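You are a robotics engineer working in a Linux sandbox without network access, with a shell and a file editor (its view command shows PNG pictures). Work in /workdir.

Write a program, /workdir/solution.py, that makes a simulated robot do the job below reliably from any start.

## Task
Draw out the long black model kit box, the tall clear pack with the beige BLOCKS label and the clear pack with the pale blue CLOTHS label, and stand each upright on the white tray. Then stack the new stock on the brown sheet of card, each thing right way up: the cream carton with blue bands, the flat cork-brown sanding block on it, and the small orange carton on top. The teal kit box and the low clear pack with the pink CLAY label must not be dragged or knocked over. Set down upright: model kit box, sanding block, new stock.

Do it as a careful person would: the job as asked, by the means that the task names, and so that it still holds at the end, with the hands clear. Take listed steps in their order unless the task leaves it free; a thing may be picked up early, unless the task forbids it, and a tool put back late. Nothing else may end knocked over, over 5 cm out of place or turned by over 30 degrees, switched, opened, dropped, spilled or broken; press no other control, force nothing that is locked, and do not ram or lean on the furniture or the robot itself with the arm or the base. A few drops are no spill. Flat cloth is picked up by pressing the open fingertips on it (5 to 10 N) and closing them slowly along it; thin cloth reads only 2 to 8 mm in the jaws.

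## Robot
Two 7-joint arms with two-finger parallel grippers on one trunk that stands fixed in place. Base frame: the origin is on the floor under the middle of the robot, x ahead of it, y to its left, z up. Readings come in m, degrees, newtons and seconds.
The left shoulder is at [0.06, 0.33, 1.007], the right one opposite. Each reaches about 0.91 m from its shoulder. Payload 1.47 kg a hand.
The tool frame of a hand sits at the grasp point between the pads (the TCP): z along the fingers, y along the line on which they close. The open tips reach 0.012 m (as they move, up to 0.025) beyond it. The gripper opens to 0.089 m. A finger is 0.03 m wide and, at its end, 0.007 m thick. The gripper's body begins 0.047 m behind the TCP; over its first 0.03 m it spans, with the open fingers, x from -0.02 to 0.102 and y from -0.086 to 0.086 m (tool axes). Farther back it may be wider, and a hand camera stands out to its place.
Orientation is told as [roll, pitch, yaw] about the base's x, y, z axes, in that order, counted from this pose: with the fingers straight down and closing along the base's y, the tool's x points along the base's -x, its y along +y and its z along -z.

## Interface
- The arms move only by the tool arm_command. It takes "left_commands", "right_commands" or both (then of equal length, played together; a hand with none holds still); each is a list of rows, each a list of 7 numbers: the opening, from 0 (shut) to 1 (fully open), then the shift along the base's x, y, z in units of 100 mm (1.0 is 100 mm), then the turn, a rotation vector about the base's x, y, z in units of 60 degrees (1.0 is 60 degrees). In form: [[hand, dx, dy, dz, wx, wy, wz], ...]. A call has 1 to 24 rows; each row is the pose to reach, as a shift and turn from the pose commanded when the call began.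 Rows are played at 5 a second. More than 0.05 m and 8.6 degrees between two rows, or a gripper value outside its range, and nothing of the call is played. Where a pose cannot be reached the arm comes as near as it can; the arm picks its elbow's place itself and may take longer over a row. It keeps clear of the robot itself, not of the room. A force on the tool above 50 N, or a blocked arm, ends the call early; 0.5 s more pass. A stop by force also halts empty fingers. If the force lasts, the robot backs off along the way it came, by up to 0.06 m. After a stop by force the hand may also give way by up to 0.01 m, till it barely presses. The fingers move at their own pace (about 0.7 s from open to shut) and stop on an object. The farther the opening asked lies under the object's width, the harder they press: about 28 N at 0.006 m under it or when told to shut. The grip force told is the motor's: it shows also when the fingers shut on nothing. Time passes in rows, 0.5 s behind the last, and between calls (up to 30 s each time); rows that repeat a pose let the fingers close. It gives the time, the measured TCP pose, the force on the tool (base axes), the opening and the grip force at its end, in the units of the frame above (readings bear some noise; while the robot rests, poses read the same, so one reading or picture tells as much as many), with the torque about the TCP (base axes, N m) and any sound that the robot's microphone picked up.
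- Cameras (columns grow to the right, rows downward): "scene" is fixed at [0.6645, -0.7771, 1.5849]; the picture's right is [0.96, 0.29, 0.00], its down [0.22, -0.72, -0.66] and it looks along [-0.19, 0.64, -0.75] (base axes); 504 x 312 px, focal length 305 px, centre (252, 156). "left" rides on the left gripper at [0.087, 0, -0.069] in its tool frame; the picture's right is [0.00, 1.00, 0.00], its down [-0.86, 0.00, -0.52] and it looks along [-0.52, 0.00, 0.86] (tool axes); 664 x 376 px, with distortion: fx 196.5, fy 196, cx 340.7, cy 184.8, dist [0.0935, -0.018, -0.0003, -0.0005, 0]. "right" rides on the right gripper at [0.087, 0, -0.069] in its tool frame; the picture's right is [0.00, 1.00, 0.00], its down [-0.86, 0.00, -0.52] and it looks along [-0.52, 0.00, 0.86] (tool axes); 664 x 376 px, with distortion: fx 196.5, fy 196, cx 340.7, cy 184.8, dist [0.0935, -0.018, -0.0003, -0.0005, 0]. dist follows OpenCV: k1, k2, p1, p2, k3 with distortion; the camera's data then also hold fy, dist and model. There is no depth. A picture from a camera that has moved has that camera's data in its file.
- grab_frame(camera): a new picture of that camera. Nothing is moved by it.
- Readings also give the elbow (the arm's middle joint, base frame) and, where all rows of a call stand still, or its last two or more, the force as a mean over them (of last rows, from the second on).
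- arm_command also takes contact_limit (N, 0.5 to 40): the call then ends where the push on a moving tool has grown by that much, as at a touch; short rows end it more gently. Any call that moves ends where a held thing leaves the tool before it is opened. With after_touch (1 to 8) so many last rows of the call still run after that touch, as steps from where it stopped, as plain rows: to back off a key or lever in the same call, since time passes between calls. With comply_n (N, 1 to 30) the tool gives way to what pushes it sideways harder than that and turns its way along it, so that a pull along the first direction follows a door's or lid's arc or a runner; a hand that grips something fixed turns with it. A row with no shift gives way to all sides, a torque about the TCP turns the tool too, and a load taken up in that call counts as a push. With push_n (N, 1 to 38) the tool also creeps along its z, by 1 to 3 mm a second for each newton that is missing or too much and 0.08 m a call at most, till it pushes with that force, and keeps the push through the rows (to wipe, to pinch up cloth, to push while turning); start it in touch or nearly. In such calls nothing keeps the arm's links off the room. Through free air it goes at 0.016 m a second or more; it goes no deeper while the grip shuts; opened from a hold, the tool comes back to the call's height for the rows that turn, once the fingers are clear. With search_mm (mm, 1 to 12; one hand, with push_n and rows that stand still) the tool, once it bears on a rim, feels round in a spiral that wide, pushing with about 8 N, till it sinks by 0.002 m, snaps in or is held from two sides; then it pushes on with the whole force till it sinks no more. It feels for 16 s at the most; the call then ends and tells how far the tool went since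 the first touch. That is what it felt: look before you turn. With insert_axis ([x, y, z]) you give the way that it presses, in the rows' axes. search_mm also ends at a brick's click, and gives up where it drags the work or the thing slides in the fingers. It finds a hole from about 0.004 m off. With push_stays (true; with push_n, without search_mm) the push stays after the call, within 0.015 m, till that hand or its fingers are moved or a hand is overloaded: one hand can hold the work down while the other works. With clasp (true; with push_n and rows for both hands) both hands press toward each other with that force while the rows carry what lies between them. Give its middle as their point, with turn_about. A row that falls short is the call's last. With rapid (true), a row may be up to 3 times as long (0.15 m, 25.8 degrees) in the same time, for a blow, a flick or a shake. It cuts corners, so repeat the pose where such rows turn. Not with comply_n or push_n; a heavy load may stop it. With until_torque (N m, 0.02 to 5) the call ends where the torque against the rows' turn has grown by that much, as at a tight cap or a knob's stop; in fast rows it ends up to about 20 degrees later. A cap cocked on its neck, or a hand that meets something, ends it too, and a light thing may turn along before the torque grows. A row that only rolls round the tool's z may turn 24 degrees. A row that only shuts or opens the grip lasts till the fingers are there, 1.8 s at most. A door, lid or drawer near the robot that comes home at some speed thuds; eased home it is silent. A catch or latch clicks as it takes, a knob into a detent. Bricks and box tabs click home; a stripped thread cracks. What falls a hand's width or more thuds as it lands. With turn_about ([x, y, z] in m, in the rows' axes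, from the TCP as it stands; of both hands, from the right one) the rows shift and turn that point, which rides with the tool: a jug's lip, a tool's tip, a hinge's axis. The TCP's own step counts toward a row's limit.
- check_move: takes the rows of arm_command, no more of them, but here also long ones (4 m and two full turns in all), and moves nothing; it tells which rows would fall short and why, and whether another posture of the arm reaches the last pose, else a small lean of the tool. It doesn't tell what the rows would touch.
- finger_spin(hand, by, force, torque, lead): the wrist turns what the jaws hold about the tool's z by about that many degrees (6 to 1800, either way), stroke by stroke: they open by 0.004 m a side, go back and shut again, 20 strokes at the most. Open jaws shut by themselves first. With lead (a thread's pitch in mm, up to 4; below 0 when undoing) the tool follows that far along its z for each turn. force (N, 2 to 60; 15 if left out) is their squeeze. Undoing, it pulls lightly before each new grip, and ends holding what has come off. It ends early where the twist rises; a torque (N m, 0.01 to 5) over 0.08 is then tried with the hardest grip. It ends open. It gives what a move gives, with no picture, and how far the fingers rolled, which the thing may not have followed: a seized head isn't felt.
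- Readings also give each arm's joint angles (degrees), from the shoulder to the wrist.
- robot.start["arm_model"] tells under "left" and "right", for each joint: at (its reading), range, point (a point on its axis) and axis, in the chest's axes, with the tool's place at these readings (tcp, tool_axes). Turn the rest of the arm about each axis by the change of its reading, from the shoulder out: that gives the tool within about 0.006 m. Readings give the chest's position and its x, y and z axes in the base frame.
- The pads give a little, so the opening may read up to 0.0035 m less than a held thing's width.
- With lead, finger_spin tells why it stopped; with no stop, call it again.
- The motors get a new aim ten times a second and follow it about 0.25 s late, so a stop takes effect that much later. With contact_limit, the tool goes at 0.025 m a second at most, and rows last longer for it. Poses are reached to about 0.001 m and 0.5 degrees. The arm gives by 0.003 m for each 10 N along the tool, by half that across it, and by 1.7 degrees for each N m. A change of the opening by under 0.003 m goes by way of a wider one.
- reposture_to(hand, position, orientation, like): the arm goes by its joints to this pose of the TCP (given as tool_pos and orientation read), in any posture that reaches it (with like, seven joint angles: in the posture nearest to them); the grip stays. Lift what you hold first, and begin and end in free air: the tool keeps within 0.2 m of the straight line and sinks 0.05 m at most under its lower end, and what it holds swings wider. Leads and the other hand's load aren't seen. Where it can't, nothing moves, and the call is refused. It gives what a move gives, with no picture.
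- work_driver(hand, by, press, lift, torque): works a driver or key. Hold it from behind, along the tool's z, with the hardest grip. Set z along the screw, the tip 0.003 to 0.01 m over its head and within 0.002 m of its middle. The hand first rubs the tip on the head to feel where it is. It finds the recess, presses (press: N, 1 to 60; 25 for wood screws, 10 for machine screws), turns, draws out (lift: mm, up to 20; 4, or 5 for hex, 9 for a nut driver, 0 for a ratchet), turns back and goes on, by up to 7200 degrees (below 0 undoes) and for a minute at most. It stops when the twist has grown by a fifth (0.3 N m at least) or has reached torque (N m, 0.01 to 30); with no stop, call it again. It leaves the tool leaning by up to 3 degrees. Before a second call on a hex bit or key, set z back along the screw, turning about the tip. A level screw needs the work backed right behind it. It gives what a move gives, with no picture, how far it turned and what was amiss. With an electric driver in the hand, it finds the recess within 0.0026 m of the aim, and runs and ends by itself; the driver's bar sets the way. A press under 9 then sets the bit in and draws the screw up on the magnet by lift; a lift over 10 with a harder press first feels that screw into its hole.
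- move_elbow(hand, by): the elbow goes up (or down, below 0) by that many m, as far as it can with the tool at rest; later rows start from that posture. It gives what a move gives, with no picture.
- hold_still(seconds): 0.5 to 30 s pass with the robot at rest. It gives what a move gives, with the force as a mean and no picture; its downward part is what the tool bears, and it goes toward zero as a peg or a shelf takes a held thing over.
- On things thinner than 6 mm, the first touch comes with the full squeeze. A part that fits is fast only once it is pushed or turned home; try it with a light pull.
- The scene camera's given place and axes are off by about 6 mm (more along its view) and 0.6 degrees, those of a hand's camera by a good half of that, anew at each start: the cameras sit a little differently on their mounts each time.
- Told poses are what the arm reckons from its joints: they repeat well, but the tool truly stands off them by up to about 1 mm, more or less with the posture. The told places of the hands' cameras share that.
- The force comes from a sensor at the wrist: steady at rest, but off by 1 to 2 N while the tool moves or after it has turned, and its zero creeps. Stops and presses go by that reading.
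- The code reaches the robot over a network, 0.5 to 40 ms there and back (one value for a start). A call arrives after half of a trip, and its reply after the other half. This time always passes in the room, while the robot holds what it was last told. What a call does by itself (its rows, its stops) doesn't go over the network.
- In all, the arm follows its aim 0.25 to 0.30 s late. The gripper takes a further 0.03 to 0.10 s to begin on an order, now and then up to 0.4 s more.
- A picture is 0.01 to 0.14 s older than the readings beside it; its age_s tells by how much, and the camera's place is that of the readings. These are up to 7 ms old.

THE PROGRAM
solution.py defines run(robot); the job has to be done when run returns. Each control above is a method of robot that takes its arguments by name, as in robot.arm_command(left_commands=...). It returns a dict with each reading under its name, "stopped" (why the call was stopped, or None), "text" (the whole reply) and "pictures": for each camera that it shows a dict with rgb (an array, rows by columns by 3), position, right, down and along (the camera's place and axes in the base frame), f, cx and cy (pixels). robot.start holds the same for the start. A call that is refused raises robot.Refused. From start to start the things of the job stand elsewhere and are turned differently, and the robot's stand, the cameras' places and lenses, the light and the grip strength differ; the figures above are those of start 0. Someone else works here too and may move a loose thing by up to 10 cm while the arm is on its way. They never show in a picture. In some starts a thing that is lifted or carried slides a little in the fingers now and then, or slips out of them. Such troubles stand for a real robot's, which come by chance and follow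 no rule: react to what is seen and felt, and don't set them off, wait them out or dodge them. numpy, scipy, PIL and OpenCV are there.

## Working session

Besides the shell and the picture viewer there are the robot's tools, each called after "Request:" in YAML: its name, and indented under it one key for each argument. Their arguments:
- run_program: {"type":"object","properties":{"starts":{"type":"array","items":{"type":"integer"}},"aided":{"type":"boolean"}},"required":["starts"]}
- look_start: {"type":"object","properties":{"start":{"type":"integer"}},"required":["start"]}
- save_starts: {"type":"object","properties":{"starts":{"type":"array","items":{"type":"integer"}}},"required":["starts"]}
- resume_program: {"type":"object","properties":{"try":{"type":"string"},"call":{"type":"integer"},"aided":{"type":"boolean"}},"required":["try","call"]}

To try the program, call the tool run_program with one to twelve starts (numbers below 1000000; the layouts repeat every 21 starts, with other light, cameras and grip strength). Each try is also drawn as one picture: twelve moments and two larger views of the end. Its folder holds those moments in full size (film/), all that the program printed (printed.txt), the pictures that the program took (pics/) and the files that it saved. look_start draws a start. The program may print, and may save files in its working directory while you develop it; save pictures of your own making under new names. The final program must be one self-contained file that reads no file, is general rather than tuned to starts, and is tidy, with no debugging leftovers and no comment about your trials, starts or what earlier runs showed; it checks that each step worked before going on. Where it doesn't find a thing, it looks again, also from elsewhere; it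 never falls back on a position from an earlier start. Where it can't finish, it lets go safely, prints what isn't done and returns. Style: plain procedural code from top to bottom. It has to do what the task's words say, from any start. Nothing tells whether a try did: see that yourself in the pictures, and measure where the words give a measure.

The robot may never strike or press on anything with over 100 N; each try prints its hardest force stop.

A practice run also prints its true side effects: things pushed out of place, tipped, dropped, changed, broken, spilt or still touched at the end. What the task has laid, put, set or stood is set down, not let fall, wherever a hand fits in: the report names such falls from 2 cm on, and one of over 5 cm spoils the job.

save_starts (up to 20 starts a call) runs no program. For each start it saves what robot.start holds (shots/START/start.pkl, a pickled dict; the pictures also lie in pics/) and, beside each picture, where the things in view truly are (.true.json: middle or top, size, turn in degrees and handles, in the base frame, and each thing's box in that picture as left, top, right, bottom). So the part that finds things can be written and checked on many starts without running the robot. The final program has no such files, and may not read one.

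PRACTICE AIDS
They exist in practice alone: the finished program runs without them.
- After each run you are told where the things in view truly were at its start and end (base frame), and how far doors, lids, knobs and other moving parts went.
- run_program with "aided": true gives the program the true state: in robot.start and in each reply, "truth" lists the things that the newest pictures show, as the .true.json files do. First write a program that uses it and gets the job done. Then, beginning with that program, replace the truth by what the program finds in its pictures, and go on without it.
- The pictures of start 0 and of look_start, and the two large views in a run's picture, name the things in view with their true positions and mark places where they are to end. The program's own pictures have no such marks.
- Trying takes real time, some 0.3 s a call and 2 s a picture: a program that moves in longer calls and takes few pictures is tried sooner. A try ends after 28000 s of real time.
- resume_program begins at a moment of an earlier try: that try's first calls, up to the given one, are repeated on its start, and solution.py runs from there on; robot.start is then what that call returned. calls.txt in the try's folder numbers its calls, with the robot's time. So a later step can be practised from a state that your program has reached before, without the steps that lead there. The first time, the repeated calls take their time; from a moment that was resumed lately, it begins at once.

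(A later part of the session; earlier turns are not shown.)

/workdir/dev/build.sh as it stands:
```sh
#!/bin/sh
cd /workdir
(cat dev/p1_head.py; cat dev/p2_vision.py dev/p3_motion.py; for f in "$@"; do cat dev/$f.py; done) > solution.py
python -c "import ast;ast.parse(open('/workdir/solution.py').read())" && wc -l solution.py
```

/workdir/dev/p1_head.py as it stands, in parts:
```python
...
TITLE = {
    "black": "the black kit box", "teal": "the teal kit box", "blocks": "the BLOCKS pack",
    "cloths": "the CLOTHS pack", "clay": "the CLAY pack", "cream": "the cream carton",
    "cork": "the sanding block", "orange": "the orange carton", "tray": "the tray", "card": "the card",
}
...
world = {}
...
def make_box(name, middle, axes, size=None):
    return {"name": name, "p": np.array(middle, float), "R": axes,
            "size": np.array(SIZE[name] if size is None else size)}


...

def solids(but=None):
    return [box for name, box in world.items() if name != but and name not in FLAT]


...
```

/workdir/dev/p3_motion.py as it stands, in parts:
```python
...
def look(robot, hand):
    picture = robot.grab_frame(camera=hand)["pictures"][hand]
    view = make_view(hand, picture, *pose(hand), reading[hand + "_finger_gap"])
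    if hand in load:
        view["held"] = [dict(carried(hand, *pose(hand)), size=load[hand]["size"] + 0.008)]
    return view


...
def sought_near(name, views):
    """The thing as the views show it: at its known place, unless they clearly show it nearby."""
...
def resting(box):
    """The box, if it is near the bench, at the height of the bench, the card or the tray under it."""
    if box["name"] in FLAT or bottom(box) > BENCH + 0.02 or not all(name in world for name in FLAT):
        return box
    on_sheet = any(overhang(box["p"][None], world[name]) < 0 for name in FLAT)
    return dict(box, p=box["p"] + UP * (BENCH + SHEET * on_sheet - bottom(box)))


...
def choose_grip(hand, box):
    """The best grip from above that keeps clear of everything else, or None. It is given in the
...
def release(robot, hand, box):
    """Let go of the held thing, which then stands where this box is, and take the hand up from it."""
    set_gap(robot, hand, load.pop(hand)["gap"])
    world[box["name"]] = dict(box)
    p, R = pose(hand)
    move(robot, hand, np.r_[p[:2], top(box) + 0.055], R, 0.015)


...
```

```bash
cd /workdir && sed -n 340,650p dev/p3_motion.py
```

```text
def easily_gripped(hand, box):
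    grip = choose_grip(hand, box)
    return grip is not None and grip["easy"]


def grip_pose(box, grip):
    return box["p"] + box["R"] @ grip["p"], box["R"] @ grip["R"]


def choose_slide(hand, box):
    """A pose with the fingertips on top of the box, near its rear edge so that it does not tip, and a
    stroke toward the nearest place where it is easily gripped; None if there is no such place."""
    others, parts = solids(box["name"]), hand_parts(SLIDE_GAP)
    length = box["R"][:, np.argmax(box["size"] * (np.abs(box["R"][2]) < 0.5))]
    azimuth, across = np.degrees(np.arctan2(length[1], length[0])), np.cross(UP, length)
    nearest = min(box["p"][0], corners(world["card"])[:, 0].min() + 0.03)
    for distance, angle in itertools.product((0.025, 0.04, 0.06, 0.09), (90, 270, 45, 135, 225, 315, 0, 180)):
        way = turn("z", azimuth + angle)[:, 0]
        path = [dict(box, p=box["p"] + share * distance * way) for share in (0.3, 0.7, 1.0)]
        if (path[-1]["p"][0] < nearest or any(separation(a, b) < 0.003 for a in path for b in others)
                or not easily_gripped(hand, path[-1])):
            continue
        stroke = way * min(1.4 * distance, 0.04 if top(box) - bottom(box) > 0.05 else 0.06)
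        touch = np.r_[box["p"][:2], top(box)] - across * round(way @ across) * (width_along(box, across) / 2 - 0.013)
        for lean, quarter in itertools.product((0, -8, 8, -16, 16, -24, 24, -32), (90, 270)):
            R = facing(azimuth + quarter, lean)
            p = touch - R @ (-0.015 * np.sign(lean), 0, tip_reach(SLIDE_GAP))
            places = np.linspace(p, p + stroke, 4)
            if (abs(twist(hand, p, R)) < TWIST and stretch(hand, places + 0.03 * UP, R).max() < REACH
                    and room(parts, R, places, others).min() > 0.008):
                return p, R, stroke
    return None


def tool_pose_for(hand, box):
    """The pose of the tool that brings the held thing to where this box is."""
    R = box["R"] @ load[hand]["R"].T
    return box["p"] - R @ load[hand]["p"], R


def choose_place(hand, name):
    """Where to set the held thing down on its support, with room for the thing and the opening hand."""
    support, others = world[SUPPORT[name]], solids(SUPPORT[name])
    floor, shifts, yaws = top(support), np.zeros((1, 3)), (0, 180)
    if name in SPOT:
        floor, yaws = BENCH + SHEET, (0, 180) if name in KITS else (0, 90, 180, 270)
        shifts = level_grid((0, 0), (0.12, 0.06), 0, 0.002).reshape(-1, 3)
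    middle = np.r_[support["p"][:2] + SPOT.get(name, 0), floor + SIZE[name][2] / 2]
    choices = []
    for yaw in yaws:
        box = make_box(name, middle, turn("z", yaw) @ support["R"])
        p, R = tool_pose_for(hand, box)
        clear = room(hand_parts(load[hand]["gap"]) + [corners(load[hand])], R, p + shifts, others)
        if name in SPOT:
            outline = np.abs((corners(box) + shifts[:, None] - support["p"]) @ support["R"]) - support["size"] / 2
            clear = np.minimum(clear, -RIM - outline[..., :2].max((1, 2)))
        score = 10 * np.minimum(clear, 0.012) - np.linalg.norm(shifts, axis=1) - 0.02 * (yaw % 180 > 0)
        score -= 5 * np.maximum(stretch(hand, p + shifts + 0.13 * UP, R) - REACH, 0)
        score -= np.interp(abs(twist(hand, p, R)), (0, TWIST, TWIST + 10), (0, 0.001, 1))
        choices.append((score.max(), clear[np.argmax(score)], dict(box, p=middle + shifts[np.argmax(score)])))
    _, clear, box = max(choices, key=lambda choice: choice[0])
    if clear < 0:
        raise RuntimeError(f"there is no room to set {TITLE[name]} down")
    return box


def carrying_height(hand, p, R):
    """The height of the tool at which the held thing passes over all that may be in its way to this pose."""
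    here, axes = pose(hand)
    way = [carried(hand, *step) for step in between(hand, (np.r_[here[:2], p[2]], axes), (p, R), 0.02)]
    tops = [top(box) for box in solids()
            if box["name"] not in KITS or any(separation(passing, box) < 0.01 for passing in way[1:-1])]
    return max(tops + [BENCH + 0.03]) + 0.045 + here[2] - bottom(carried(hand, here, axes))


# ---------------------------------------------------------------- handling

def slide_clear(robot, hand, name, p, R, stroke):
    """Slide the thing, with the fingertips pressed on its top, to where the hand fits round it."""
    opening[hand] = SLIDE_GAP
    travel(robot, hand, p + 0.03 * UP, R)
    confirm(name, look(robot, hand))
    if not feel_to(robot, hand, p - 0.008 * UP, R, 3) or pose(hand)[0][2] > p[2] + 0.008:
        raise RuntimeError(f"the fingertips did not come down on {TITLE[name]}")
    play(robot, hand, pose(hand)[0], R, 0.005, push_n=7)
    play(robot, hand, pose(hand)[0] + stroke, R, 0.005, push_n=7)
    world[name] = make_box(name, world[name]["p"] + 0.7 * stroke, world[name]["R"])
    review(robot, hand, world[name]["p"])


def grasp(robot, hand, name, grip):
    """Come down round the thing, looking at it from just above and again before the fingers close gently."""
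    p, R = grip_pose(world[name], grip)
    level = facing(outward(hand, p) + twist(hand, p, R))
    opening[hand] = grip["gap"]
    travel(robot, hand, np.r_[p[:2], top(world[name]) + 0.055], R)
    view = look(robot, hand)
    confirm(name, view)
    world[name] = fit(world[name], [view], solids(name), SIDEWAYS, level, FINE)
    p, R = grip_pose(world[name], grip)
    move(robot, hand, np.r_[p[:2], top(world[name]) + 0.035], R)
    if feel_to(robot, hand, p, R, 5) and pose(hand)[0][2] > p[2] + 0.003:
        raise RuntimeError(f"the fingers met something on their way round {TITLE[name]}")
    if name not in KITS:
        shifts = np.outer(np.linspace(-0.06, 0.06, 21), level[:, 0])
        seen = best_shifted(world[name], shifts, between_fingers(look(robot, hand)), solids(name), CLOSE, level)
        if seen["score"] < 0.3 or has_moved(seen):
            doubt(name, "is not between the fingers", 1 + (seen["score"] > DOUBTFUL))
    set_gap(robot, hand, grip["width"] - 0.0015)
    set_gap(robot, hand, 0.0 if name in KITS else grip["width"] - 0.005)
    if not holds(hand, grip["width"]):
        set_gap(robot, hand, grip["gap"])
        raise RuntimeError(f"the fingers did not close squarely on {TITLE[name]}")
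    box = make_box(name, world[name]["p"], world[name]["R"])
    origin.setdefault(name, box)
    load[hand] = dict(squared(seen_from(box, pose(hand)[0], R)), gap=grip["gap"])
    set_down.discard(name)
    del world[name]


def squared(box):
    """The box, given in the tool frame, as the pads hold it: centred and flat between them."""
    across = max(np.r_[box["R"].T, -box["R"].T], key=lambda axis: axis[1])
    return dict(box, p=box["p"] * (1, 0, 1), R=spin(np.cross(across, (0, 1, 0))) @ box["R"])


def check_load(hand, view):
    """Take note if the view shows that the held thing has slid or tilted in the fingers."""
    p, R = pose(hand)
    shifts = np.outer(np.linspace(0, 0.042, 15), -UP)
    seen = best_shifted(carried(hand, p, R), shifts, between_fingers(view), [], IN_HAND, R)
    seen = squared(seen_from(seen, p, R))
    if seen["score"] > 0.25 and apart(seen, load[hand]) > 0.006:
        load[hand] = seen


def lower(robot, hand, p, R):
    """Lower the held thing till it is borne, which is expected with the tool at this pose. A touch
    that comes early counts only if it comes again."""
    name = load[hand]["name"]
    for _ in range(4):
        before = pose(hand)[0][2]
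        if not feel_to(robot, hand, p - 0.014 * UP, R, 6 if name in KITS else 4):
            raise RuntimeError(f"nothing was felt under {TITLE[name]}")
        if pose(hand)[0][2] < p[2] + 0.004 or pose(hand)[0][2] > before - 0.002:
            return


def release(robot, hand, box):
    """Let go of the held thing, which then stands where this box is, and take the hand up from it."""
    set_gap(robot, hand, load.pop(hand)["gap"])
    world[box["name"]] = dict(box)
    p, R = pose(hand)
    move(robot, hand, np.r_[p[:2], top(box) + 0.055], R, 0.015)


def draw_out(robot, hand, shift):
    """Pull the held thing out along its length, just off the ground, and let it stand there."""
    p, R = pose(hand)
    box = carried(hand, p + shift, R)
    move(robot, hand, p + 0.003 * UP, R)
    move(robot, hand, p + 0.003 * UP + shift, R, 0.008)
    lower(robot, hand, p + shift, R)
    level = turn("z", np.degrees(np.arctan2(box["R"][1, 0], box["R"][0, 0])))
    release(robot, hand, resting(make_box(box["name"], box["p"], level)))


def put_down(robot, hand, place, support=None):
    """Carry the held thing to the place, and let go of it once it is felt and seen to stand there."""
    goal = tool_pose_for(hand, place)
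    rise(robot, hand, carrying_height(hand, *goal))
    check_load(hand, look(robot, hand))
    p, R = tool_pose_for(hand, place)
    height = carrying_height(hand, p, R)
    travel(robot, hand, np.r_[p[:2], height], R, height)
    view = look(robot, hand)
    check_load(hand, view)
    if support:
        confirm(support, view)
    p, R = tool_pose_for(hand, place)
    move(robot, hand, p + 0.035 * UP, R)
    lower(robot, hand, p, R)
    early = pose(hand)[0][2] > p[2] + 0.008
    if support and (early or support not in FLAT):
        view = look(robot, hand)
        check_load(hand, view)
        if early and bottom(carried(hand, *pose(hand))) > bottom(place) + 0.008:
            doubt(support, "seems to have something lying on it")
        if support not in FLAT:
            seen = best_shifted(world[support], [0], view, solids(support), CLOSE, np.eye(3))
            if seen["score"] < DOUBTFUL:
                doubt(support, "is not seen under the hand")
    release(robot, hand, place)


def take(robot, hand, name):
    """Grip the thing for carrying, or, if it is hemmed in, only bring it to where it can be gripped."""
    grip = choose_grip(hand, world[name])
    slide = None if name in KITS or (grip and grip["easy"]) else choose_slide(hand, world[name])
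    if slide:
        slide_clear(robot, hand, name, *slide)
    elif grip:
        grasp(robot, hand, name, grip)
        off_middle = grip["p"][0]
        if abs(off_middle) > 0.06 and name in KITS:
            length = carried(hand, *pose(hand))["R"][:, 0] * (1, 1, 0)
            draw_out(robot, hand, length * (off_middle - 0.03 * np.sign(off_middle)))
    else:
        raise RuntimeError(f"the hand cannot get at {TITLE[name]}")


def deliver(robot, hand, name):
    put_down(robot, hand, choose_place(hand, name), SUPPORT[name])
    set_down.add(name)
    confirm(name, look(robot, hand))


def put_back(robot, hand):
    """Return the held thing to where it was first taken from."""
    place = origin[load[hand]["name"]]
    if any(separation(place, box) < -0.004 for box in solids()):
        raise RuntimeError(f"there is no room to put {TITLE[place['name']]} back")
    put_down(robot, hand, place)


# ---------------------------------------------------------------- the job

def in_place(name):
    if name not in set_down or name not in world or SUPPORT[name] not in world:
        return False
    box, support = world[name], world[SUPPORT[name]]
    if name in SPOT:
        borne = overhang(corners(box), support) < 0.003 and bottom(box) < BENCH + 0.015
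    else:
        borne = np.linalg.norm((box["p"] - support["p"])[:2]) < 0.015 and abs(bottom(box) - top(support)) < 0.008
    return borne and box["R"][2, 2] > 0.9


def hand_for(name):
    return "left" if name not in PACKS + KITS and world[name]["p"][1] > world["card"]["p"][1] - 0.1 else "right"


def advance(robot, hand, name):
    """Work toward having the thing in its place; what lies on it or is in the hand instead is put back first."""
    if not load:
        park(robot, other(hand))
        uppermost = name
        while bears(world[uppermost]):
            uppermost = bears(world[uppermost])[0]["name"]
        take(robot, hand, uppermost)
    if load and load[hand]["name"] == name and not missing():
        deliver(robot, hand, name)
    elif load:
        put_back(robot, hand)


def work(robot):
    """Do the first step that is not done, again and again, till a last look finds all of them done."""
    tries = dict.fromkeys(SUPPORT, 0)
    hand, trouble_spot, inspected = "right", None, False
    for _ in range(len(SUPPORT) * PATIENCE):
        try:
            if not world:
                survey(robot)
            elif trouble_spot is not None:
                spot, trouble_spot = trouble_spot, None
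                review(robot, hand, spot)
            if missing() and not load:
                search_bench(robot)
                if missing():
                    print("Not found:", ", ".join(TITLE[name] for name in missing()))
                    return
            name = next((name for name in SUPPORT if not in_place(name)), None)
            if name is None and not inspected:
                hand = "right"
                park(robot, "left")
                review(robot, hand, (world["cream"]["p"] + world["black"]["p"]) / 2)
                inspected = True
            elif name is None or tries[name] == PATIENCE:
                return
            else:
                tries[name] += 1
                hand, inspected = hand if load else hand_for(name), False
                advance(robot, hand, name)
        except (RuntimeError, robot.Refused) as trouble:
            print("Looking again:", trouble)
            trouble_spot = pose(hand)[0]


def run(robot):
    for record in (reading, world, origin, load, set_down):
        record.clear()
    reading.update(robot.start)
    for hand in SHOULDER:
        opening[hand], mount[hand] = FULL_GAP, np.zeros(6)
    work(robot)
    for step, hand in [(put_back, hand) for hand in load] + [(park, hand) for hand in SHOULDER]:
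        try:
            step(robot, hand)
        except (RuntimeError, robot.Refused) as trouble:
            print("While clearing the hands:", trouble)
    undone = [f"{TITLE[name]} on {TITLE[SUPPORT[name]]}" for name in SUPPORT if not in_place(name)]
    print("Not done: " + "; ".join(undone) if undone else "The job is done.")
```

```bash
cd /workdir && cat dev/spy.py dev/data2.py; ls runs/010_start61
```

```text
# ================================================================ development harness
import builtins as _b, pickle as _pk, time as _tm, traceback as _tb
_log=open('log.txt','w'); _T={}; _H={}; _shots=[]; _ev=[]; _stack=[]
def _say(*a): _b.print(*a,file=_log,flush=True)
def print(*a): _say('##',*a); _b.print(' '.join(map(str,a))[:110])
_N={'drying tray':'tray','sanding block pack':'blocks','cloth pack':'cloths','putty box':'cream','cardboard sheet':'card','sanding block':'cork','sanding sponge pack':'orange','clay pack':'clay'}
def _absorb(r):
    for t in r.get('truth') or []:
        n=_N.get(t['name'])
        if t['name']=='model kit box': n='teal' if 'size' in t and abs(min(t['size'])-0.084)<0.003 and abs(t['size'][2]-.181)<.003 else 'black'
        if not n or 'centre' not in t: continue
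        new=dict(p=np.array(t['centre']),yaw=t.get('yaw',0)+(90 if n in('black','teal','blocks','cloths','orange') else 0),tilt=t.get('tilt',0))
        if n in _T:
            d=np.linalg.norm(_T[n]['p']-new['p']); held=[h for h in load if load[h]['name']==n]
            if d>0.0015 or abs((_T[n]['yaw']-new['yaw']+180)%360-180)>1.5 or abs(_T[n]['tilt']-new['tilt'])>1.5:
                rel=''
                if held and held[0]+'_tool_pos' in r:
                    h=held[0]; R=turn('xyz',r[h+'_orientation'])@np.diag([-1,1,-1]); rel=('inhand',((new['p']-r[h+'_tool_pos'])@R*1000).round().tolist(),'est',(load[h]['p']*1000).round().tolist())
                _say('      T',n,t['centre'],new['yaw'],new['tilt'],*rel)
                if rel and abs(rel[1][2]-_H.get(n,rel[3][2]))>5 and rel[1][2]<110: _ev.append(f"slide:{n}:{rel[1][2]-_H.get(n,rel[3][2]):.0f}")
                if rel: _H[n]=rel[1][2]
                elif not held: _H.pop(n,0)
                if not held and d>0.006: _ev.append(f"{n}~{d*1000:.0f}mm@{'/'.join(_stack[1:3])}")
        _T[n]=new
def _err(b):
    t=_T.get(b['name'])
    if t is None: return b['p'].round(3).tolist(),round(np.degrees(np.arctan2(b['R'][1,0],b['R'][0,0]))),b['R'][2].round().tolist()
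    return ((b['p']-t['p'])*1000).round().astype(int).tolist(),round(float((np.degrees(np.arctan2(b['R'][1,0],b['R'][0,0]))-t['yaw']+90)%180-90),1)
class _Spy:
    def __init__(s,r): s.r=r; s.start=r.start; s.Refused=r.Refused; s.n=0; _absorb(r.start)
    def __getattr__(s,m):
        def f(**k):
            s.n+=1; r=getattr(s.r,m)(**k)
            if m=='grab_frame':
                c=k['camera']; _absorb(r)
                _shots.append(dict(tag='/'.join(_stack),n=s.n,cam=c,pic=r['pictures'][c],truth=r.get('truth'),T=dict(_T),world={n:dict(b) for n,b in world.items()},load=dict(load),mount=dict(mount),read={k:v for k,v in reading.items() if k not in('pictures','truth','text','arm_model')}))
                _say('   ',s.n,'shot',len(_shots)-1,c)
            elif m=='arm_command':
                h='left' if 'left_commands' in k else 'right'
                _say('   ',s.n,r['t'],h[0],r[h+'_tool_pos'],r[h+'_orientation'],'F',r[h+'_ft_force'],r[h+'_ft_torque'],'g',r[h+'_finger_gap'],r[h+'_finger_force'],(r['stopped'] or '')[:75],*[(a,v) for a,v in r.items() if not a.startswith(('left_','right_','chest','stop')) and 'joints allow' not in a and a not in('text','t','truth','pictures')])
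                if r.get('heard'): _ev.append(f"{r['heard']}@{s.n}")
                _absorb(r)
            else: _say('   ',s.n,m,str(r.get('text'))[:300])
            return r
        return f
def _wrap(name,after=None):
    g=globals().get(name)
    if g is None: return
    def f(*a,**k):
        lab=name+''.join(' '+x for x in a if isinstance(x,str) and x not in('left','right'))
        if not after: _say(' '*len(_stack)+lab)
        _stack.append(lab)
        try: r=g(*a,**k)
        finally: _stack.pop()
        if after: after(lab,r,a)
        return r
    globals()[name]=f
def _box(lab,r,a): _say('      V',lab,*(() if r is None else (r['name'],round(r.get('score',-1),2),*_err(r))))
def _all(lab,r,a): _say('      W',lab,*[(n,*_err(b)) for n,b in world.items()])
for _n in('advance','grasp','draw_out','put_down','lower','release','slide_clear','search_bench','let_go','review','turn_up','put_back'): _wrap(_n)
for _n in('sought_near','search','best_shifted'): _wrap(_n,_box)
for _n in('survey','review'): _wrap(_n,_all)
_wrap('choose_grip',lambda l,r,a:_say('      G',a[1]['name'],r and (r['p'].round(3).tolist(),r['R'][:,2].round(2).tolist(),r['gap'],r['width'])))
_wrap('choose_place',lambda l,r,a:_say('      P',r['p'].round(3).tolist(),r['R'][:,0].round(2).tolist(),'load',*[((b['p']*1000).round().tolist(),b['R'][:,2].round(3).tolist()) for b in load.values()]))
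_run=run
def run(robot):
    t=_tm.time(); s=_Spy(robot)
    try: _run(s)
    except Exception: _say(_tb.format_exc()); raise
    finally:
        _pk.dump(_shots,open('shots.pkl','wb')); _b.print('EV',*_ev,'| calls',s.n,'real',round(_tm.time()-t))
exec(open('/workdir/dev/data.py').read()); exec(open('/workdir/dev/p3_motion.py').read())
def shots(run): return pickle.load(open(run+'/shots.pkl','rb'))
def enter(s):
    world.clear(); world.update({n:dict(b) for n,b in s['world'].items()}); load.clear(); load.update(s['load']); mount.update(s['mount']); reading.update(s['read'])
    h=s['cam']; v=make_view(h,s['pic'],*pose(h),reading[h+'_finger_gap'])
    if h in load: v['held']=[dict(carried(h,*pose(h)),size=load[h]['size']+0.008)]
    return v
def true(s,n): t=s['T'][n]; return make_box(n,t['p'],turn('z',t['yaw']))
def sheet(ims,path,cols=3):
    while len(ims)%cols: ims.append(ims[0]*0)
    cv2.imwrite(path,np.vstack([np.hstack(ims[i:i+cols]) for i in range(0,len(ims),cols)]))
calls.txt
film
film.png
log.txt
pics
printed.txt
shots.pkl
solution.py
```

```bash
cd /workdir && grep -n "advance cream" runs/010_start61/log.txt; awk '/advance cream/{f=1} /advance cork/{f=0} f' runs/010_start61/log.txt | cut -c1-260
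```

```text
211:advance cream
241:advance cream
advance cream
    95 186.4 r [0.4381, -0.1894, 1.06] [-0.1, 0.1, -180.0] F [-0.8, 0.1, -0.1] [-0.02, -0.1, 0.01] g 0.0795 0.1 
    96 189.0 r [0.3499, -0.5008, 1.13] [0.0, 0.0, 179.9] F [-0.1, 0.1, -0.5] [-0.01, 0.01, 0.01] g 0.0795 0.2 
      G cream ([0.0, 0.0, 0.004], [0.0, 0.0, -1.0], 0.089, np.float64(0.07))
 grasp cream
    97 190.9 l [0.4789, 0.5308, 1.0595] [0.1, -0.3, -172.7] F [-1.7, -1.1, -1.4] [0.14, -0.26, 0.02] g 0.0888 0.0 
    98 192.5 l [0.4792, 0.5312, 0.9308] [0.1, 0.2, -172.7] F [-1.5, -0.9, -0.8] [0.13, -0.2, 0.04] g 0.0888 0.1 
    99 shot 28 left
      V sought_near cream cream 0.84 [-2, -1, 0] 0.3
    100 193.6 l [0.4797, 0.5301, 0.9113] [-0.2, 0.0, -172.7] F [-1.7, -0.8, -1.2] [0.1, -0.24, 0.02] g 0.0888 0.0 
    101 198.0 l [0.4791, 0.5301, 0.8422] [-0.2, 0.0, -172.7] F [-0.1, 0.1, -0.1] [-0.01, -0.02, 0.01] g 0.0888 0.1 
    102 shot 29 left
      V best_shifted cream 0.78 [-2, -1, 0] 0.3
    103 199.8 l [0.4793, 0.5301, 0.8424] [-0.2, 0.0, -173.2] F [0.1, -0.2, 0.0] [0.05, -0.01, 0.0] g 0.0696 3.5 
    104 200.8 l [0.4793, 0.5301, 0.8427] [-0.2, 0.0, -173.2] F [-0.2, -0.4, 0.6] [0.05, 0.01, 0.0] g 0.0692 14.2 
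      P [0.464, 0.011, 0.842] [1.0, -0.0, 0.0] load ([0.0, -0.0, 5.0], [0.0, 0.0, -1.0])
 put_down card
    105 202.9 l [0.4798, 0.5309, 0.968] [-0.1, 0.7, -173.0] F [-0.3, 0.3, 0.5] [-0.01, -0.01, 0.0] g 0.0651 0.0 stopped in row 7 (left hand): the held thing left the tool; the commanded p
## Looking again: the cream carton slipped out of the fingers
 review
    106 204.3 l [0.4795, 0.5303, 1.0582] [-0.1, 0.6, -173.1] F [0.0, -0.3, -0.2] [0.06, 0.0, 0.01] g 0.0651 0.0 
    107 206.2 l [0.3436, 0.6326, 1.0694] [0.0, 17.9, -175.2] F [0.2, 0.0, -0.3] [0.01, 0.01, 0.0] g 0.0651 0.1 
    108 shot 30 left
    109 207.9 l [0.4349, 0.5097, 1.0703] [0.0, 17.8, -154.8] F [0.1, -0.1, -0.4] [0.02, -0.01, 0.0] g 0.0651 0.1 
    110 shot 31 left
    111 209.6 l [0.4706, 0.3609, 1.0691] [-0.1, 18.4, -135.0] F [0.0, 0.1, -0.4] [0.0, -0.02, -0.01] g 0.0651 0.1 
    112 shot 32 left
      V sought_near cork cork 0.9 [-1, 0, 0] -0.0
      V search cream cream 0.76 [-2, -1, 0] -0.2
      W review ('teal', [-2, -1, 1], 0.3) ('clay', [-1, 1, -3], -0.1) ('cork', [-1, 0, 0], -0.0) ('orange', [-2, 0, 1], -0.1) ('tray', [-2, -1, 1], 0.1) ('card', [-1, 0, 0], -0.0) ('black', [-8, 0, 0], 0.1) ('blocks', [-1, 0, 0], 0.2) ('cloths', [-2, 1, 0], 0.
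advance cream
      G cream ([0.0, 0.0, 0.004], [0.0, 0.0, -1.0], 0.089, np.float64(0.07))
 grasp cream
    113 214.1 l [0.4791, 0.5294, 1.0609] [0.1, -0.2, -173.3] F [0.0, -0.1, -0.1] [0.01, -0.02, 0.0] g 0.0888 0.0 
    114 215.7 l [0.4782, 0.5296, 0.9304] [0.1, -0.2, -173.2] F [0.0, -0.4, 0.0] [0.07, -0.01, 0.0] g 0.0888 0.1 
    115 shot 33 left
      V sought_near cream cream 0.83 [-2, -1, 0] -0.2
    116 216.8 l [0.4781, 0.5296, 0.9115] [-0.3, 0.2, -173.2] F [0.0, -0.2, 0.1] [0.02, 0.0, 0.01] g 0.0888 0.1 
    117 221.2 l [0.4789, 0.5286, 0.8418] [0.1, -0.1, -173.2] F [-0.1, -0.3, -0.3] [0.05, -0.02, -0.01] g 0.0888 0.1 
    118 shot 34 left
      V best_shifted cream 0.78 [-2, -1, 0] -0.2
    119 222.4 l [0.479, 0.5287, 0.8423] [0.1, 0.0, -173.2] F [0.0, 0.0, 0.4] [0.01, -0.01, 0.02] g 0.0692 10.7 
      T cream [0.481, 0.528, 0.838] -173.0 0
    120 223.4 l [0.479, 0.5284, 0.8426] [0.1, 0.0, -173.2] F [-0.2, 0.0, 0.3] [-0.02, 0.01, -0.01] g 0.0688 14.9 
      P [0.464, 0.011, 0.842] [1.0, -0.0, 0.0] load ([-0.0, -0.0, 5.0], [0.0, 0.0, -1.0])
 put_down card
    121 226.3 l [0.4791, 0.5286, 1.0718] [0.1, -0.1, -173.2] F [-0.1, 0.0, -1.5] [0.0, -0.02, 0.0] g 0.0688 14.3 
      T cream [0.481, 0.528, 1.067] -173.0 0 inhand [2.0, 1.0, 5.0] est [-0.0, -0.0, 5.0]
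    122 shot 35 left
      V best_shifted cream 0.82 [-2, -1, -1] -0.2
    123 231.6 l [0.4649, 0.0113, 1.073] [0.2, 0.3, -179.9] F [-0.2, 0.2, -1.1] [-0.03, -0.04, 0.0] g 0.0688 15.3 
      T cream [0.466, 0.011, 1.068] 180.0 0 inhand [1.0, 0.0, 5.0] est [-0.0, -0.0, 5.0]
    124 shot 36 left
      V best_shifted cream 0.87 [-1, -1, 0] 0.1
      V sought_near teal teal 0.8 [-2, 1, 1] 1.1
      V sought_near clay clay 0.7 [-1, -3, -3] -1.1
      V sought_near tray tray 0.29 [-2, 0, 1] 0.8
      V sought_near card card 0.32 [-1, 0, 0] 0.1
      V sought_near blocks blocks 0.7 [1, -1, 0] -1.6
      V sought_near cloths cloths 0.66 [-1, -2, 0] -2.4
    125 237.4 l [0.4641, 0.0116, 0.8814] [0.0, 0.0, -179.9] F [-0.1, -0.2, -1.3] [0.03, -0.01, 0.0] g 0.0688 14.9 
      T cream [0.465, 0.011, 0.877] -180.0 0 inhand [1.0, 1.0, 4.0] est [-0.0, -0.0, 5.0]
  lower
    126 240.3 l [0.465, 0.0104, 0.8464] [0.0, 0.0, 179.6] F [0.3, 0.0, -0.7] [0.0, 0.03, 0.01] g 0.0688 15.1 stopped in row 12 (left hand): the force on the tool changed by as much as 
      T cream [0.466, 0.01, 0.842] 180.0 0 inhand [1.0, 0.0, 4.0] est [-0.0, -0.0, 5.0]
  release
    127 241.2 l [0.465, 0.0104, 0.8464] [0.0, 0.0, 179.6] F [0.2, 0.1, 0.1] [-0.02, 0.03, 0.0] g 0.0888 0.0 
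    128 243.2 l [0.4646, 0.011, 0.9351] [0.0, 0.0, 179.6] F [-0.2, 0.0, 0.1] [0.0, -0.03, 0.0] g 0.0888 0.1 
    129 shot 37 left
      V sought_near card card 0.31 [-1, 0, 0] -0.0
      V sought_near cream cream 0.95 [-1, 0, 0] 0.5
```

```bash
cd /workdir && awk '/advance black/{f=1} /advance blocks/{f=0} f' runs/010_start61/log.txt | cut -c1-230 | tail -n 62
```

```text
advance black
      G black ([-0.117, -0.0, 0.054], [0.0, 0.0, -1.0], 0.089, np.float64(0.076))
 grasp black
    20 59.8 r [0.3529, 0.0728, 1.0601] [0.0, 0.1, 180.0] F [1.8, -0.9, 0.1] [0.15, 0.27, 0.01] g 0.0888 0.1 
    21 60.8 r [0.352, 0.0715, 1.0346] [0.0, 0.0, 179.9] F [2.4, -0.6, 0.9] [0.1, 0.36, 0.02] g 0.0888 0.1 
    22 shot 8 right
      V sought_near teal teal 0.96 [-2, 0, 1] 0.2
      V sought_near black black 0.74 [-1, 0, 0] -0.3
      V sought_near cloths cloths 0.81 [-2, 0, 0] -0.5
      V sought_near card card 0.4 [-1, 0, 0] -0.3
    23 63.4 r [0.352, 0.0729, 1.0156] [-0.1, 0.1, 180.0] F [2.5, -1.1, 0.5] [0.17, 0.37, 0.01] g 0.0888 0.0 
    24 67.8 r [0.3523, 0.0726, 0.9463] [0.0, 0.0, 180.0] F [-0.3, 0.4, 0.7] [-0.07, -0.05, 0.01] g 0.0888 0.1 
    25 69.2 r [0.3523, 0.0728, 0.9465] [0.4, -0.2, -180.0] F [-1.3, -0.5, 1.3] [-0.06, -0.14, 0.03] g 0.0755 10.2 
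    26 70.2 r [0.3523, 0.0727, 0.9467] [0.4, -0.2, -180.0] F [-0.8, 0.1, 0.9] [-0.03, -0.07, 0.0] g 0.0751 25.8 
 draw_out
    27 71.1 r [0.3522, 0.0724, 0.9485] [0.4, -0.6, 180.0] F [-0.8, 0.2, -2.3] [-0.04, 0.09, 0.01] g 0.0751 25.8 
    28 74.1 r [0.2652, 0.0728, 0.9514] [-0.1, 0.2, 179.7] F [-1.8, 0.1, 2.6] [0.0, -0.01, -0.04] g 0.0751 27.2 
      T black [0.39, 0.072, 0.892] 0.0 0 inhand [125.0, 0.0, 60.0] est [117.0, 0.0, 55.0]
  lower
    29 75.2 r [0.2642, 0.0733, 0.9509] [-0.1, 0.5, 179.6] F [1.0, 0.4, -0.4] [0.16, -0.06, 0.02] g 0.0751 27.6 stopped in row 3 (right hand): the force on the tool changed by as much as 
  release
    30 76.2 r [0.2655, 0.0725, 0.9508] [0.3, 0.1, -179.9] F [-0.2, 0.2, 0.4] [-0.04, -0.06, 0.01] g 0.0888 0.1 
    31 78.1 r [0.2654, 0.0731, 1.0353] [0.3, 0.2, -180.0] F [-0.2, 0.1, 0.0] [-0.03, -0.05, 0.0] g 0.0888 0.0 
advance black
      G black ([-0.026, 0.0, 0.052], [0.0, 0.0, -1.0], 0.089, np.float64(0.076))
 grasp black
    32 79.3 r [0.2652, 0.0729, 1.0598] [0.3, 0.2, -180.0] F [-0.1, -0.4, 0.2] [0.05, -0.04, 0.0] g 0.0888 0.1 
    33 80.7 r [0.3567, 0.0725, 1.0598] [0.4, 0.1, -180.0] F [0.2, 0.1, -0.2] [-0.03, 0.03, 0.01] g 0.0888 0.0 
    34 81.6 r [0.3557, 0.0714, 1.0352] [-0.3, 0.0, -180.0] F [0.2, -0.3, -0.1] [0.04, 0.01, 0.02] g 0.0888 0.1 
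    35 shot 9 right
      V sought_near teal teal 0.97 [-2, 0, 1] 0.3
      V sought_near cloths cloths 0.81 [-2, 0, 0] -0.5
      V sought_near card card 0.36 [-1, 0, 0] 0.0
      V sought_near black black 0.68 [-1, 1, 0] 0.3
    36 84.2 r [0.3558, 0.0729, 1.0146] [0.1, -0.3, -179.9] F [0.2, -0.2, 0.0] [0.02, 0.0, 0.01] g 0.0888 0.1 
    37 88.6 r [0.3557, 0.0716, 0.9448] [-0.1, 0.4, 179.6] F [-0.2, -0.3, -0.1] [0.06, -0.02, 0.0] g 0.0888 0.1 
    38 89.7 r [0.3559, 0.0724, 0.9455] [0.0, 0.4, 179.7] F [-2.0, 0.0, 3.4] [0.14, -0.21, -0.01] g 0.0755 10.9 
    39 90.7 r [0.3557, 0.0717, 0.9457] [-0.3, 0.3, 179.8] F [-0.9, 2.2, 2.8] [0.03, 0.01, 0.03] g 0.0751 25.8 
      P [0.508, -0.325, 0.892] [1.0, 0.0, 0.0] load ([26.0, 0.0, 54.0], [0.0, 0.0, -1.0])
 put_down tray
    40 93.0 r [0.3561, 0.0708, 1.0999] [-0.1, 0.1, 179.7] F [-0.4, -0.1, -3.7] [0.01, 0.04, -0.01] g 0.0751 25.0 
      T black [0.39, 0.07, 1.046] 0.0 0 inhand [34.0, 1.0, 54.0] est [26.0, 0.0, 54.0]
    41 shot 10 right
      V best_shifted black 0.64 [-8, 0, -1] -0.3
    42 97.3 r [0.4813, -0.3248, 1.1014] [0.3, 0.2, -179.8] F [0.3, 0.2, -3.4] [-0.03, 0.16, -0.01] g 0.0751 25.3 
      T black [0.515, -0.325, 1.048] 0.0 0 inhand [34.0, 0.0, 54.0] est [26.0, 0.0, 54.0]
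    43 shot 11 right
      V best_shifted black 0.61 [-7, -1, -1] 0.2
    44 99.3 r [0.4818, -0.3244, 0.9811] [-0.2, 0.1, -179.7] F [-0.6, 0.1, -3.5] [-0.03, 0.04, -0.01] g 0.0751 25.3 
      T black [0.516, -0.325, 0.927] 0.0 0 inhand [34.0, 1.0, 54.0] est [26.0, 0.0, 54.0]
  lower
    45 102.2 r [0.482, -0.3244, 0.9458] [0.0, 0.2, 179.8] F [0.3, 0.2, -2.0] [-0.04, -0.01, 0.03] g 0.0751 25.8 stopped in row 12 (right hand): the force on the tool changed by as much as
      T black [0.516, -0.325, 0.892] 0.0 0 inhand [34.0, 0.0, 54.0] est [26.0, 0.0, 54.0]
  release
    46 103.2 r [0.4822, -0.3245, 0.9459] [-0.3, -0.2, 179.8] F [0.3, 0.2, 0.3] [-0.03, 0.05, 0.02] g 0.0888 0.1 
    47 105.1 r [0.4819, -0.3246, 1.0348] [-0.2, -0.2, 179.8] F [0.6, 0.3, 0.3] [-0.04, 0.09, 0.01] g 0.0888 0.1 
    48 shot 12 right
      V sought_near tray tray 0.58 [-3, -1, 1] 0.0
      V sought_near black black 0.75 [-1, 0, 0] -0.9
```

```bash
cd /workdir && for d in runs/009_* runs/010_*; do echo $d; awk '/advance black/{f++} /advance blocks/{f=0} f>=1' $d/log.txt | grep -E "sought_near black|best_shifted black|inhand|draw_out" | sed -E 's/ +V sought_near black black/N/; s/ +V best_shifted black/B/; s/ +T black.*inhand/T/' | tr '\n' ' ' | sed 's/\.0\b//g' | cut -c1-520; echo; done
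```

```text
runs/009_start42

runs/009_start43

runs/009_start44

runs/009_start45

runs/009_start46

runs/009_start47

runs/009_start49

runs/009_start50

runs/009_start51

runs/009_start53

runs/009_start57

runs/009_start58

runs/010_start14
N 0.85 [0, 0, 0] 0.3  draw_out T [115, -1, 58] est [117, 0, 55] T [115, -0, 57] est [117, 0, 55] N 0.69 [1, 0, 0] -0.4 T [31, 0, 56] est [33, 0, 55] B 0.45 [2, 2, -3] -0.4 T [30, -0, 55] est [33, 0, 55] B 0.47 [2, -1, -1] -0.3 T [31, 0, 55] est [33, 0, 55] T [31, 1, 55] est [33, 0, 55] N 0.78 [1, -1, 0] -0.9 

runs/010_start19
N 0.76 [-2, 0, 0] 0.4  draw_out T [118, 0, 57] est [117, -0, 54] T [118, 0, 56] est [117, -0, 54] N 0.82 [-2, 0, 0] -0 T [28, 1, 54] est [25, 0, 54] B 0.63 [-3, 1, 0] 0.1 T [28, -0, 54] est [25, 0, 54] B 0.58 [-2, 0, 0] -0.2 T [28, 0, 55] est [25, 0, 54] T [28, 1, 55] est [25, 0, 54] N 0.76 [-2, 0, 0] 0.3 

runs/010_start42
N 0.82 [-2, -1, 0] 0  draw_out T [124, 2, 61] est [117, 0, 55] N 0.76 [-2, -1, 0] 0.4 T [34, 0, 52] est [25, 0, 53] B 0.59 [-9, 0, -7] -0.4 T [34, 0, 53] est [25, 0, 60] T [31, 0, 59] est [25, 0, 60] B 0.36 [-5, -1, -1] -0 T [31, 1, 59] est [25, 0, 60] T [34, -0, 57] est [25, 0, 60] N 0.87 [-3, -1, 0] 0.3 

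runs/010_start49
N 0.85 [1, -2, 0] -0.1  draw_out T [115, -0, 55] est [117, 0, 55] T [114, -1, 56] est [117, 0, 55] T [115, -0, 56] est [117, 0, 55] N 0.66 [3, -1, 0] -0.1 T [25, -1, 53] est [26, -0, 53] B 0.63 [1, 0, -3] -0.1 T [25, -0, 54] est [26, -0, 53] B 0.61 [1, 1, -3] 0 T [25, -1, 53] est [26, -0, 53] T [24, -0, 53] est [26, -0, 53] N 0.84 [1, -2, 0] 0.1 

runs/010_start60
N 0.84 [1, -1, 0] -0.1  draw_out T [114, -0, 57] est [117, 0, 55] T [114, 0, 56] est [117, 0, 55] N 0.7 [2, 0, 0] 0.1 T [23, -0, 53] est [26, 0, 53] B 0.58 [2, -1, -1] 0.2 T [23, 0, 54] est [26, 0, 53] B 0.62 [2, 0, -2] -0.2 T [23, 1, 53] est [26, 0, 53] T [24, 0, 53] est [26, 0, 53] N 0.81 [2, 0, 0] 0.1 

runs/010_start61
N 0.74 [-1, 0, 0] -0.3  draw_out T [125, 0, 60] est [117, 0, 55] N 0.68 [-1, 1, 0] 0.3 T [34, 1, 54] est [26, 0, 54] B 0.64 [-8, 0, -1] -0.3 T [34, 0, 54] est [26, 0, 54] B 0.61 [-7, -1, -1] 0.2 T [34, 1, 54] est [26, 0, 54] T [34, 0, 54] est [26, 0, 54] N 0.75 [-1, 0, 0] -0.9 
```

```bash
cd /workdir && awk '/advance cream/{f=1} /advance cork/{f=0} f' runs/010_start19/log.txt | cut -c1-200 | tail -n +14 | head -50
```

```text
    92 178.3 l [0.4814, 0.5292, 0.8422] [-0.2, 0.3, -172.8] F [0.2, 0.9, 0.2] [-0.04, 0.01, -0.01] g 0.0701 2.0 
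      T cream [0.481, 0.529, 0.838] -173.0 0
    93 179.3 l [0.4813, 0.5291, 0.8423] [-0.2, 0.3, -172.9] F [-0.1, 0.1, 0.2] [0.01, 0.04, -0.03] g 0.0691 9.0 
      P [0.463, 0.01, 0.842] [1.0, -0.0, 0.0] load ([-1.0, -0.0, 4.0], [0.0, 0.0, -1.0])
 put_down card
    94 182.2 l [0.4809, 0.5291, 1.0722] [0.0, 0.1, -172.9] F [0.1, 0.5, -1.4] [-0.07, 0.01, 0.0] g 0.0694 9.2 
      T cream [0.48, 0.529, 1.022] -173.0 3 inhand [-1.0, -0.0, 50.0] est [-1.0, -0.0, 4.0]
    95 shot 25 left
      V best_shifted cream 0.57 [-1, -1, 0] 0.1
    96 183.6 l [0.4809, 0.5295, 1.1201] [0.0, 0.2, -172.9] F [0.1, 0.2, -1.5] [-0.02, 0.0, 0.0] g 0.0694 8.6 
      T cream [0.48, 0.53, 1.07] -173.0 3 inhand [-1.0, -1.0, 50.0] est [-2.0, 0.0, 50.0]
    97 188.6 l [0.4643, 0.0096, 1.1183] [-0.3, 1.5, 180.0] F [0.0, 0.4, -1.5] [-0.06, 0.01, 0.0] g 0.0694 9.0 
      T cream [0.465, 0.01, 1.068] 180.0 2 inhand [-1.0, -0.0, 50.0] est [-2.0, 0.0, 50.0]
    98 shot 26 left
      V best_shifted cream 0.86 [-1, -2, 0] -0.1
      V sought_near teal teal 0.94 [-1, -1, 1] 0.5
      V sought_near clay clay 0.75 [-1, -5, -3] -0.1
      V sought_near tray tray 0.65 [-1, -1, 1] 0.1
      V sought_near card card 0.31 [-2, -2, 0] 0.1
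      V sought_near blocks blocks 0.65 [1, -3, 0] -2.7
      V sought_near cloths cloths 0.74 [0, -4, 0] -0.6
    99 194.5 l [0.4646, 0.0109, 0.9277] [0.0, 1.6, 180.0] F [-0.1, 0.3, -1.2] [-0.05, -0.01, 0.0] g 0.0691 8.1 
      T cream [0.465, 0.011, 0.877] 180.0 1 inhand [-1.0, -0.0, 51.0] est [-2.0, 0.0, 50.0]
  lower
    100 197.3 l [0.4643, 0.0105, 0.8923] [0.0, 1.6, 180.0] F [0.0, -0.2, -1.0] [0.04, 0.0, 0.0] g 0.0691 9.0 stopped in row 11 (left hand): the force on the tool changed by as much as 
      T cream [0.465, 0.01, 0.843] 180.0 0 inhand [-1.0, 1.0, 49.0] est [-2.0, 0.0, 50.0]
  release
    101 198.2 l [0.4644, 0.0105, 0.8924] [0.0, 1.6, 180.0] F [0.0, -0.2, 0.1] [0.03, 0.01, 0.0] g 0.089 0.0 
    102 199.6 l [0.464, 0.0107, 0.9352] [0.0, 1.6, 180.0] F [0.3, -0.2, -0.1] [0.03, 0.04, 0.0] g 0.089 0.0 
    103 shot 27 left
      V sought_near card card 0.31 [-2, -1, 0] -0.4
      V sought_near cream cream 0.95 [0, -2, 0] -0.1
```

```bash
cd /workdir && python - <<'E'
p='dev/p3_motion.py'; s=open(p).read()
s=s.replace('''    release(robot, hand, resting(make_box(box["name"], box["p"], level)))
''','''    release(robot, hand, resting(make_box(box["name"], box["p"], level)))
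    world[box["name"]] = sought_near(box["name"], [look(robot, hand)])
''')
s=s.replace("np.linspace(0, 0.042, 15)","np.linspace(0, 0.048, 17)")
s=s.replace('''    grip = choose_grip(hand, world[name])
    slide = None''','''    if not upright(world[name]):
        raise RuntimeError(f"{TITLE[name]} has fallen over")
    grip = choose_grip(hand, world[name])
    slide = None''')
s=s.replace('''    return borne and box["R"][2, 2] > 0.9''','''    return borne and upright(box)''')
open(p,'w').write(s)
p='dev/p1_head.py'; s=open(p).read()
s=s.replace('''def solids(''','''def upright(box):
    return box["R"][2, 2] > 0.9


def solids(''')
open(p,'w').write(s)
E
dev/build.sh spy
```

```text
1277 solution.py
```

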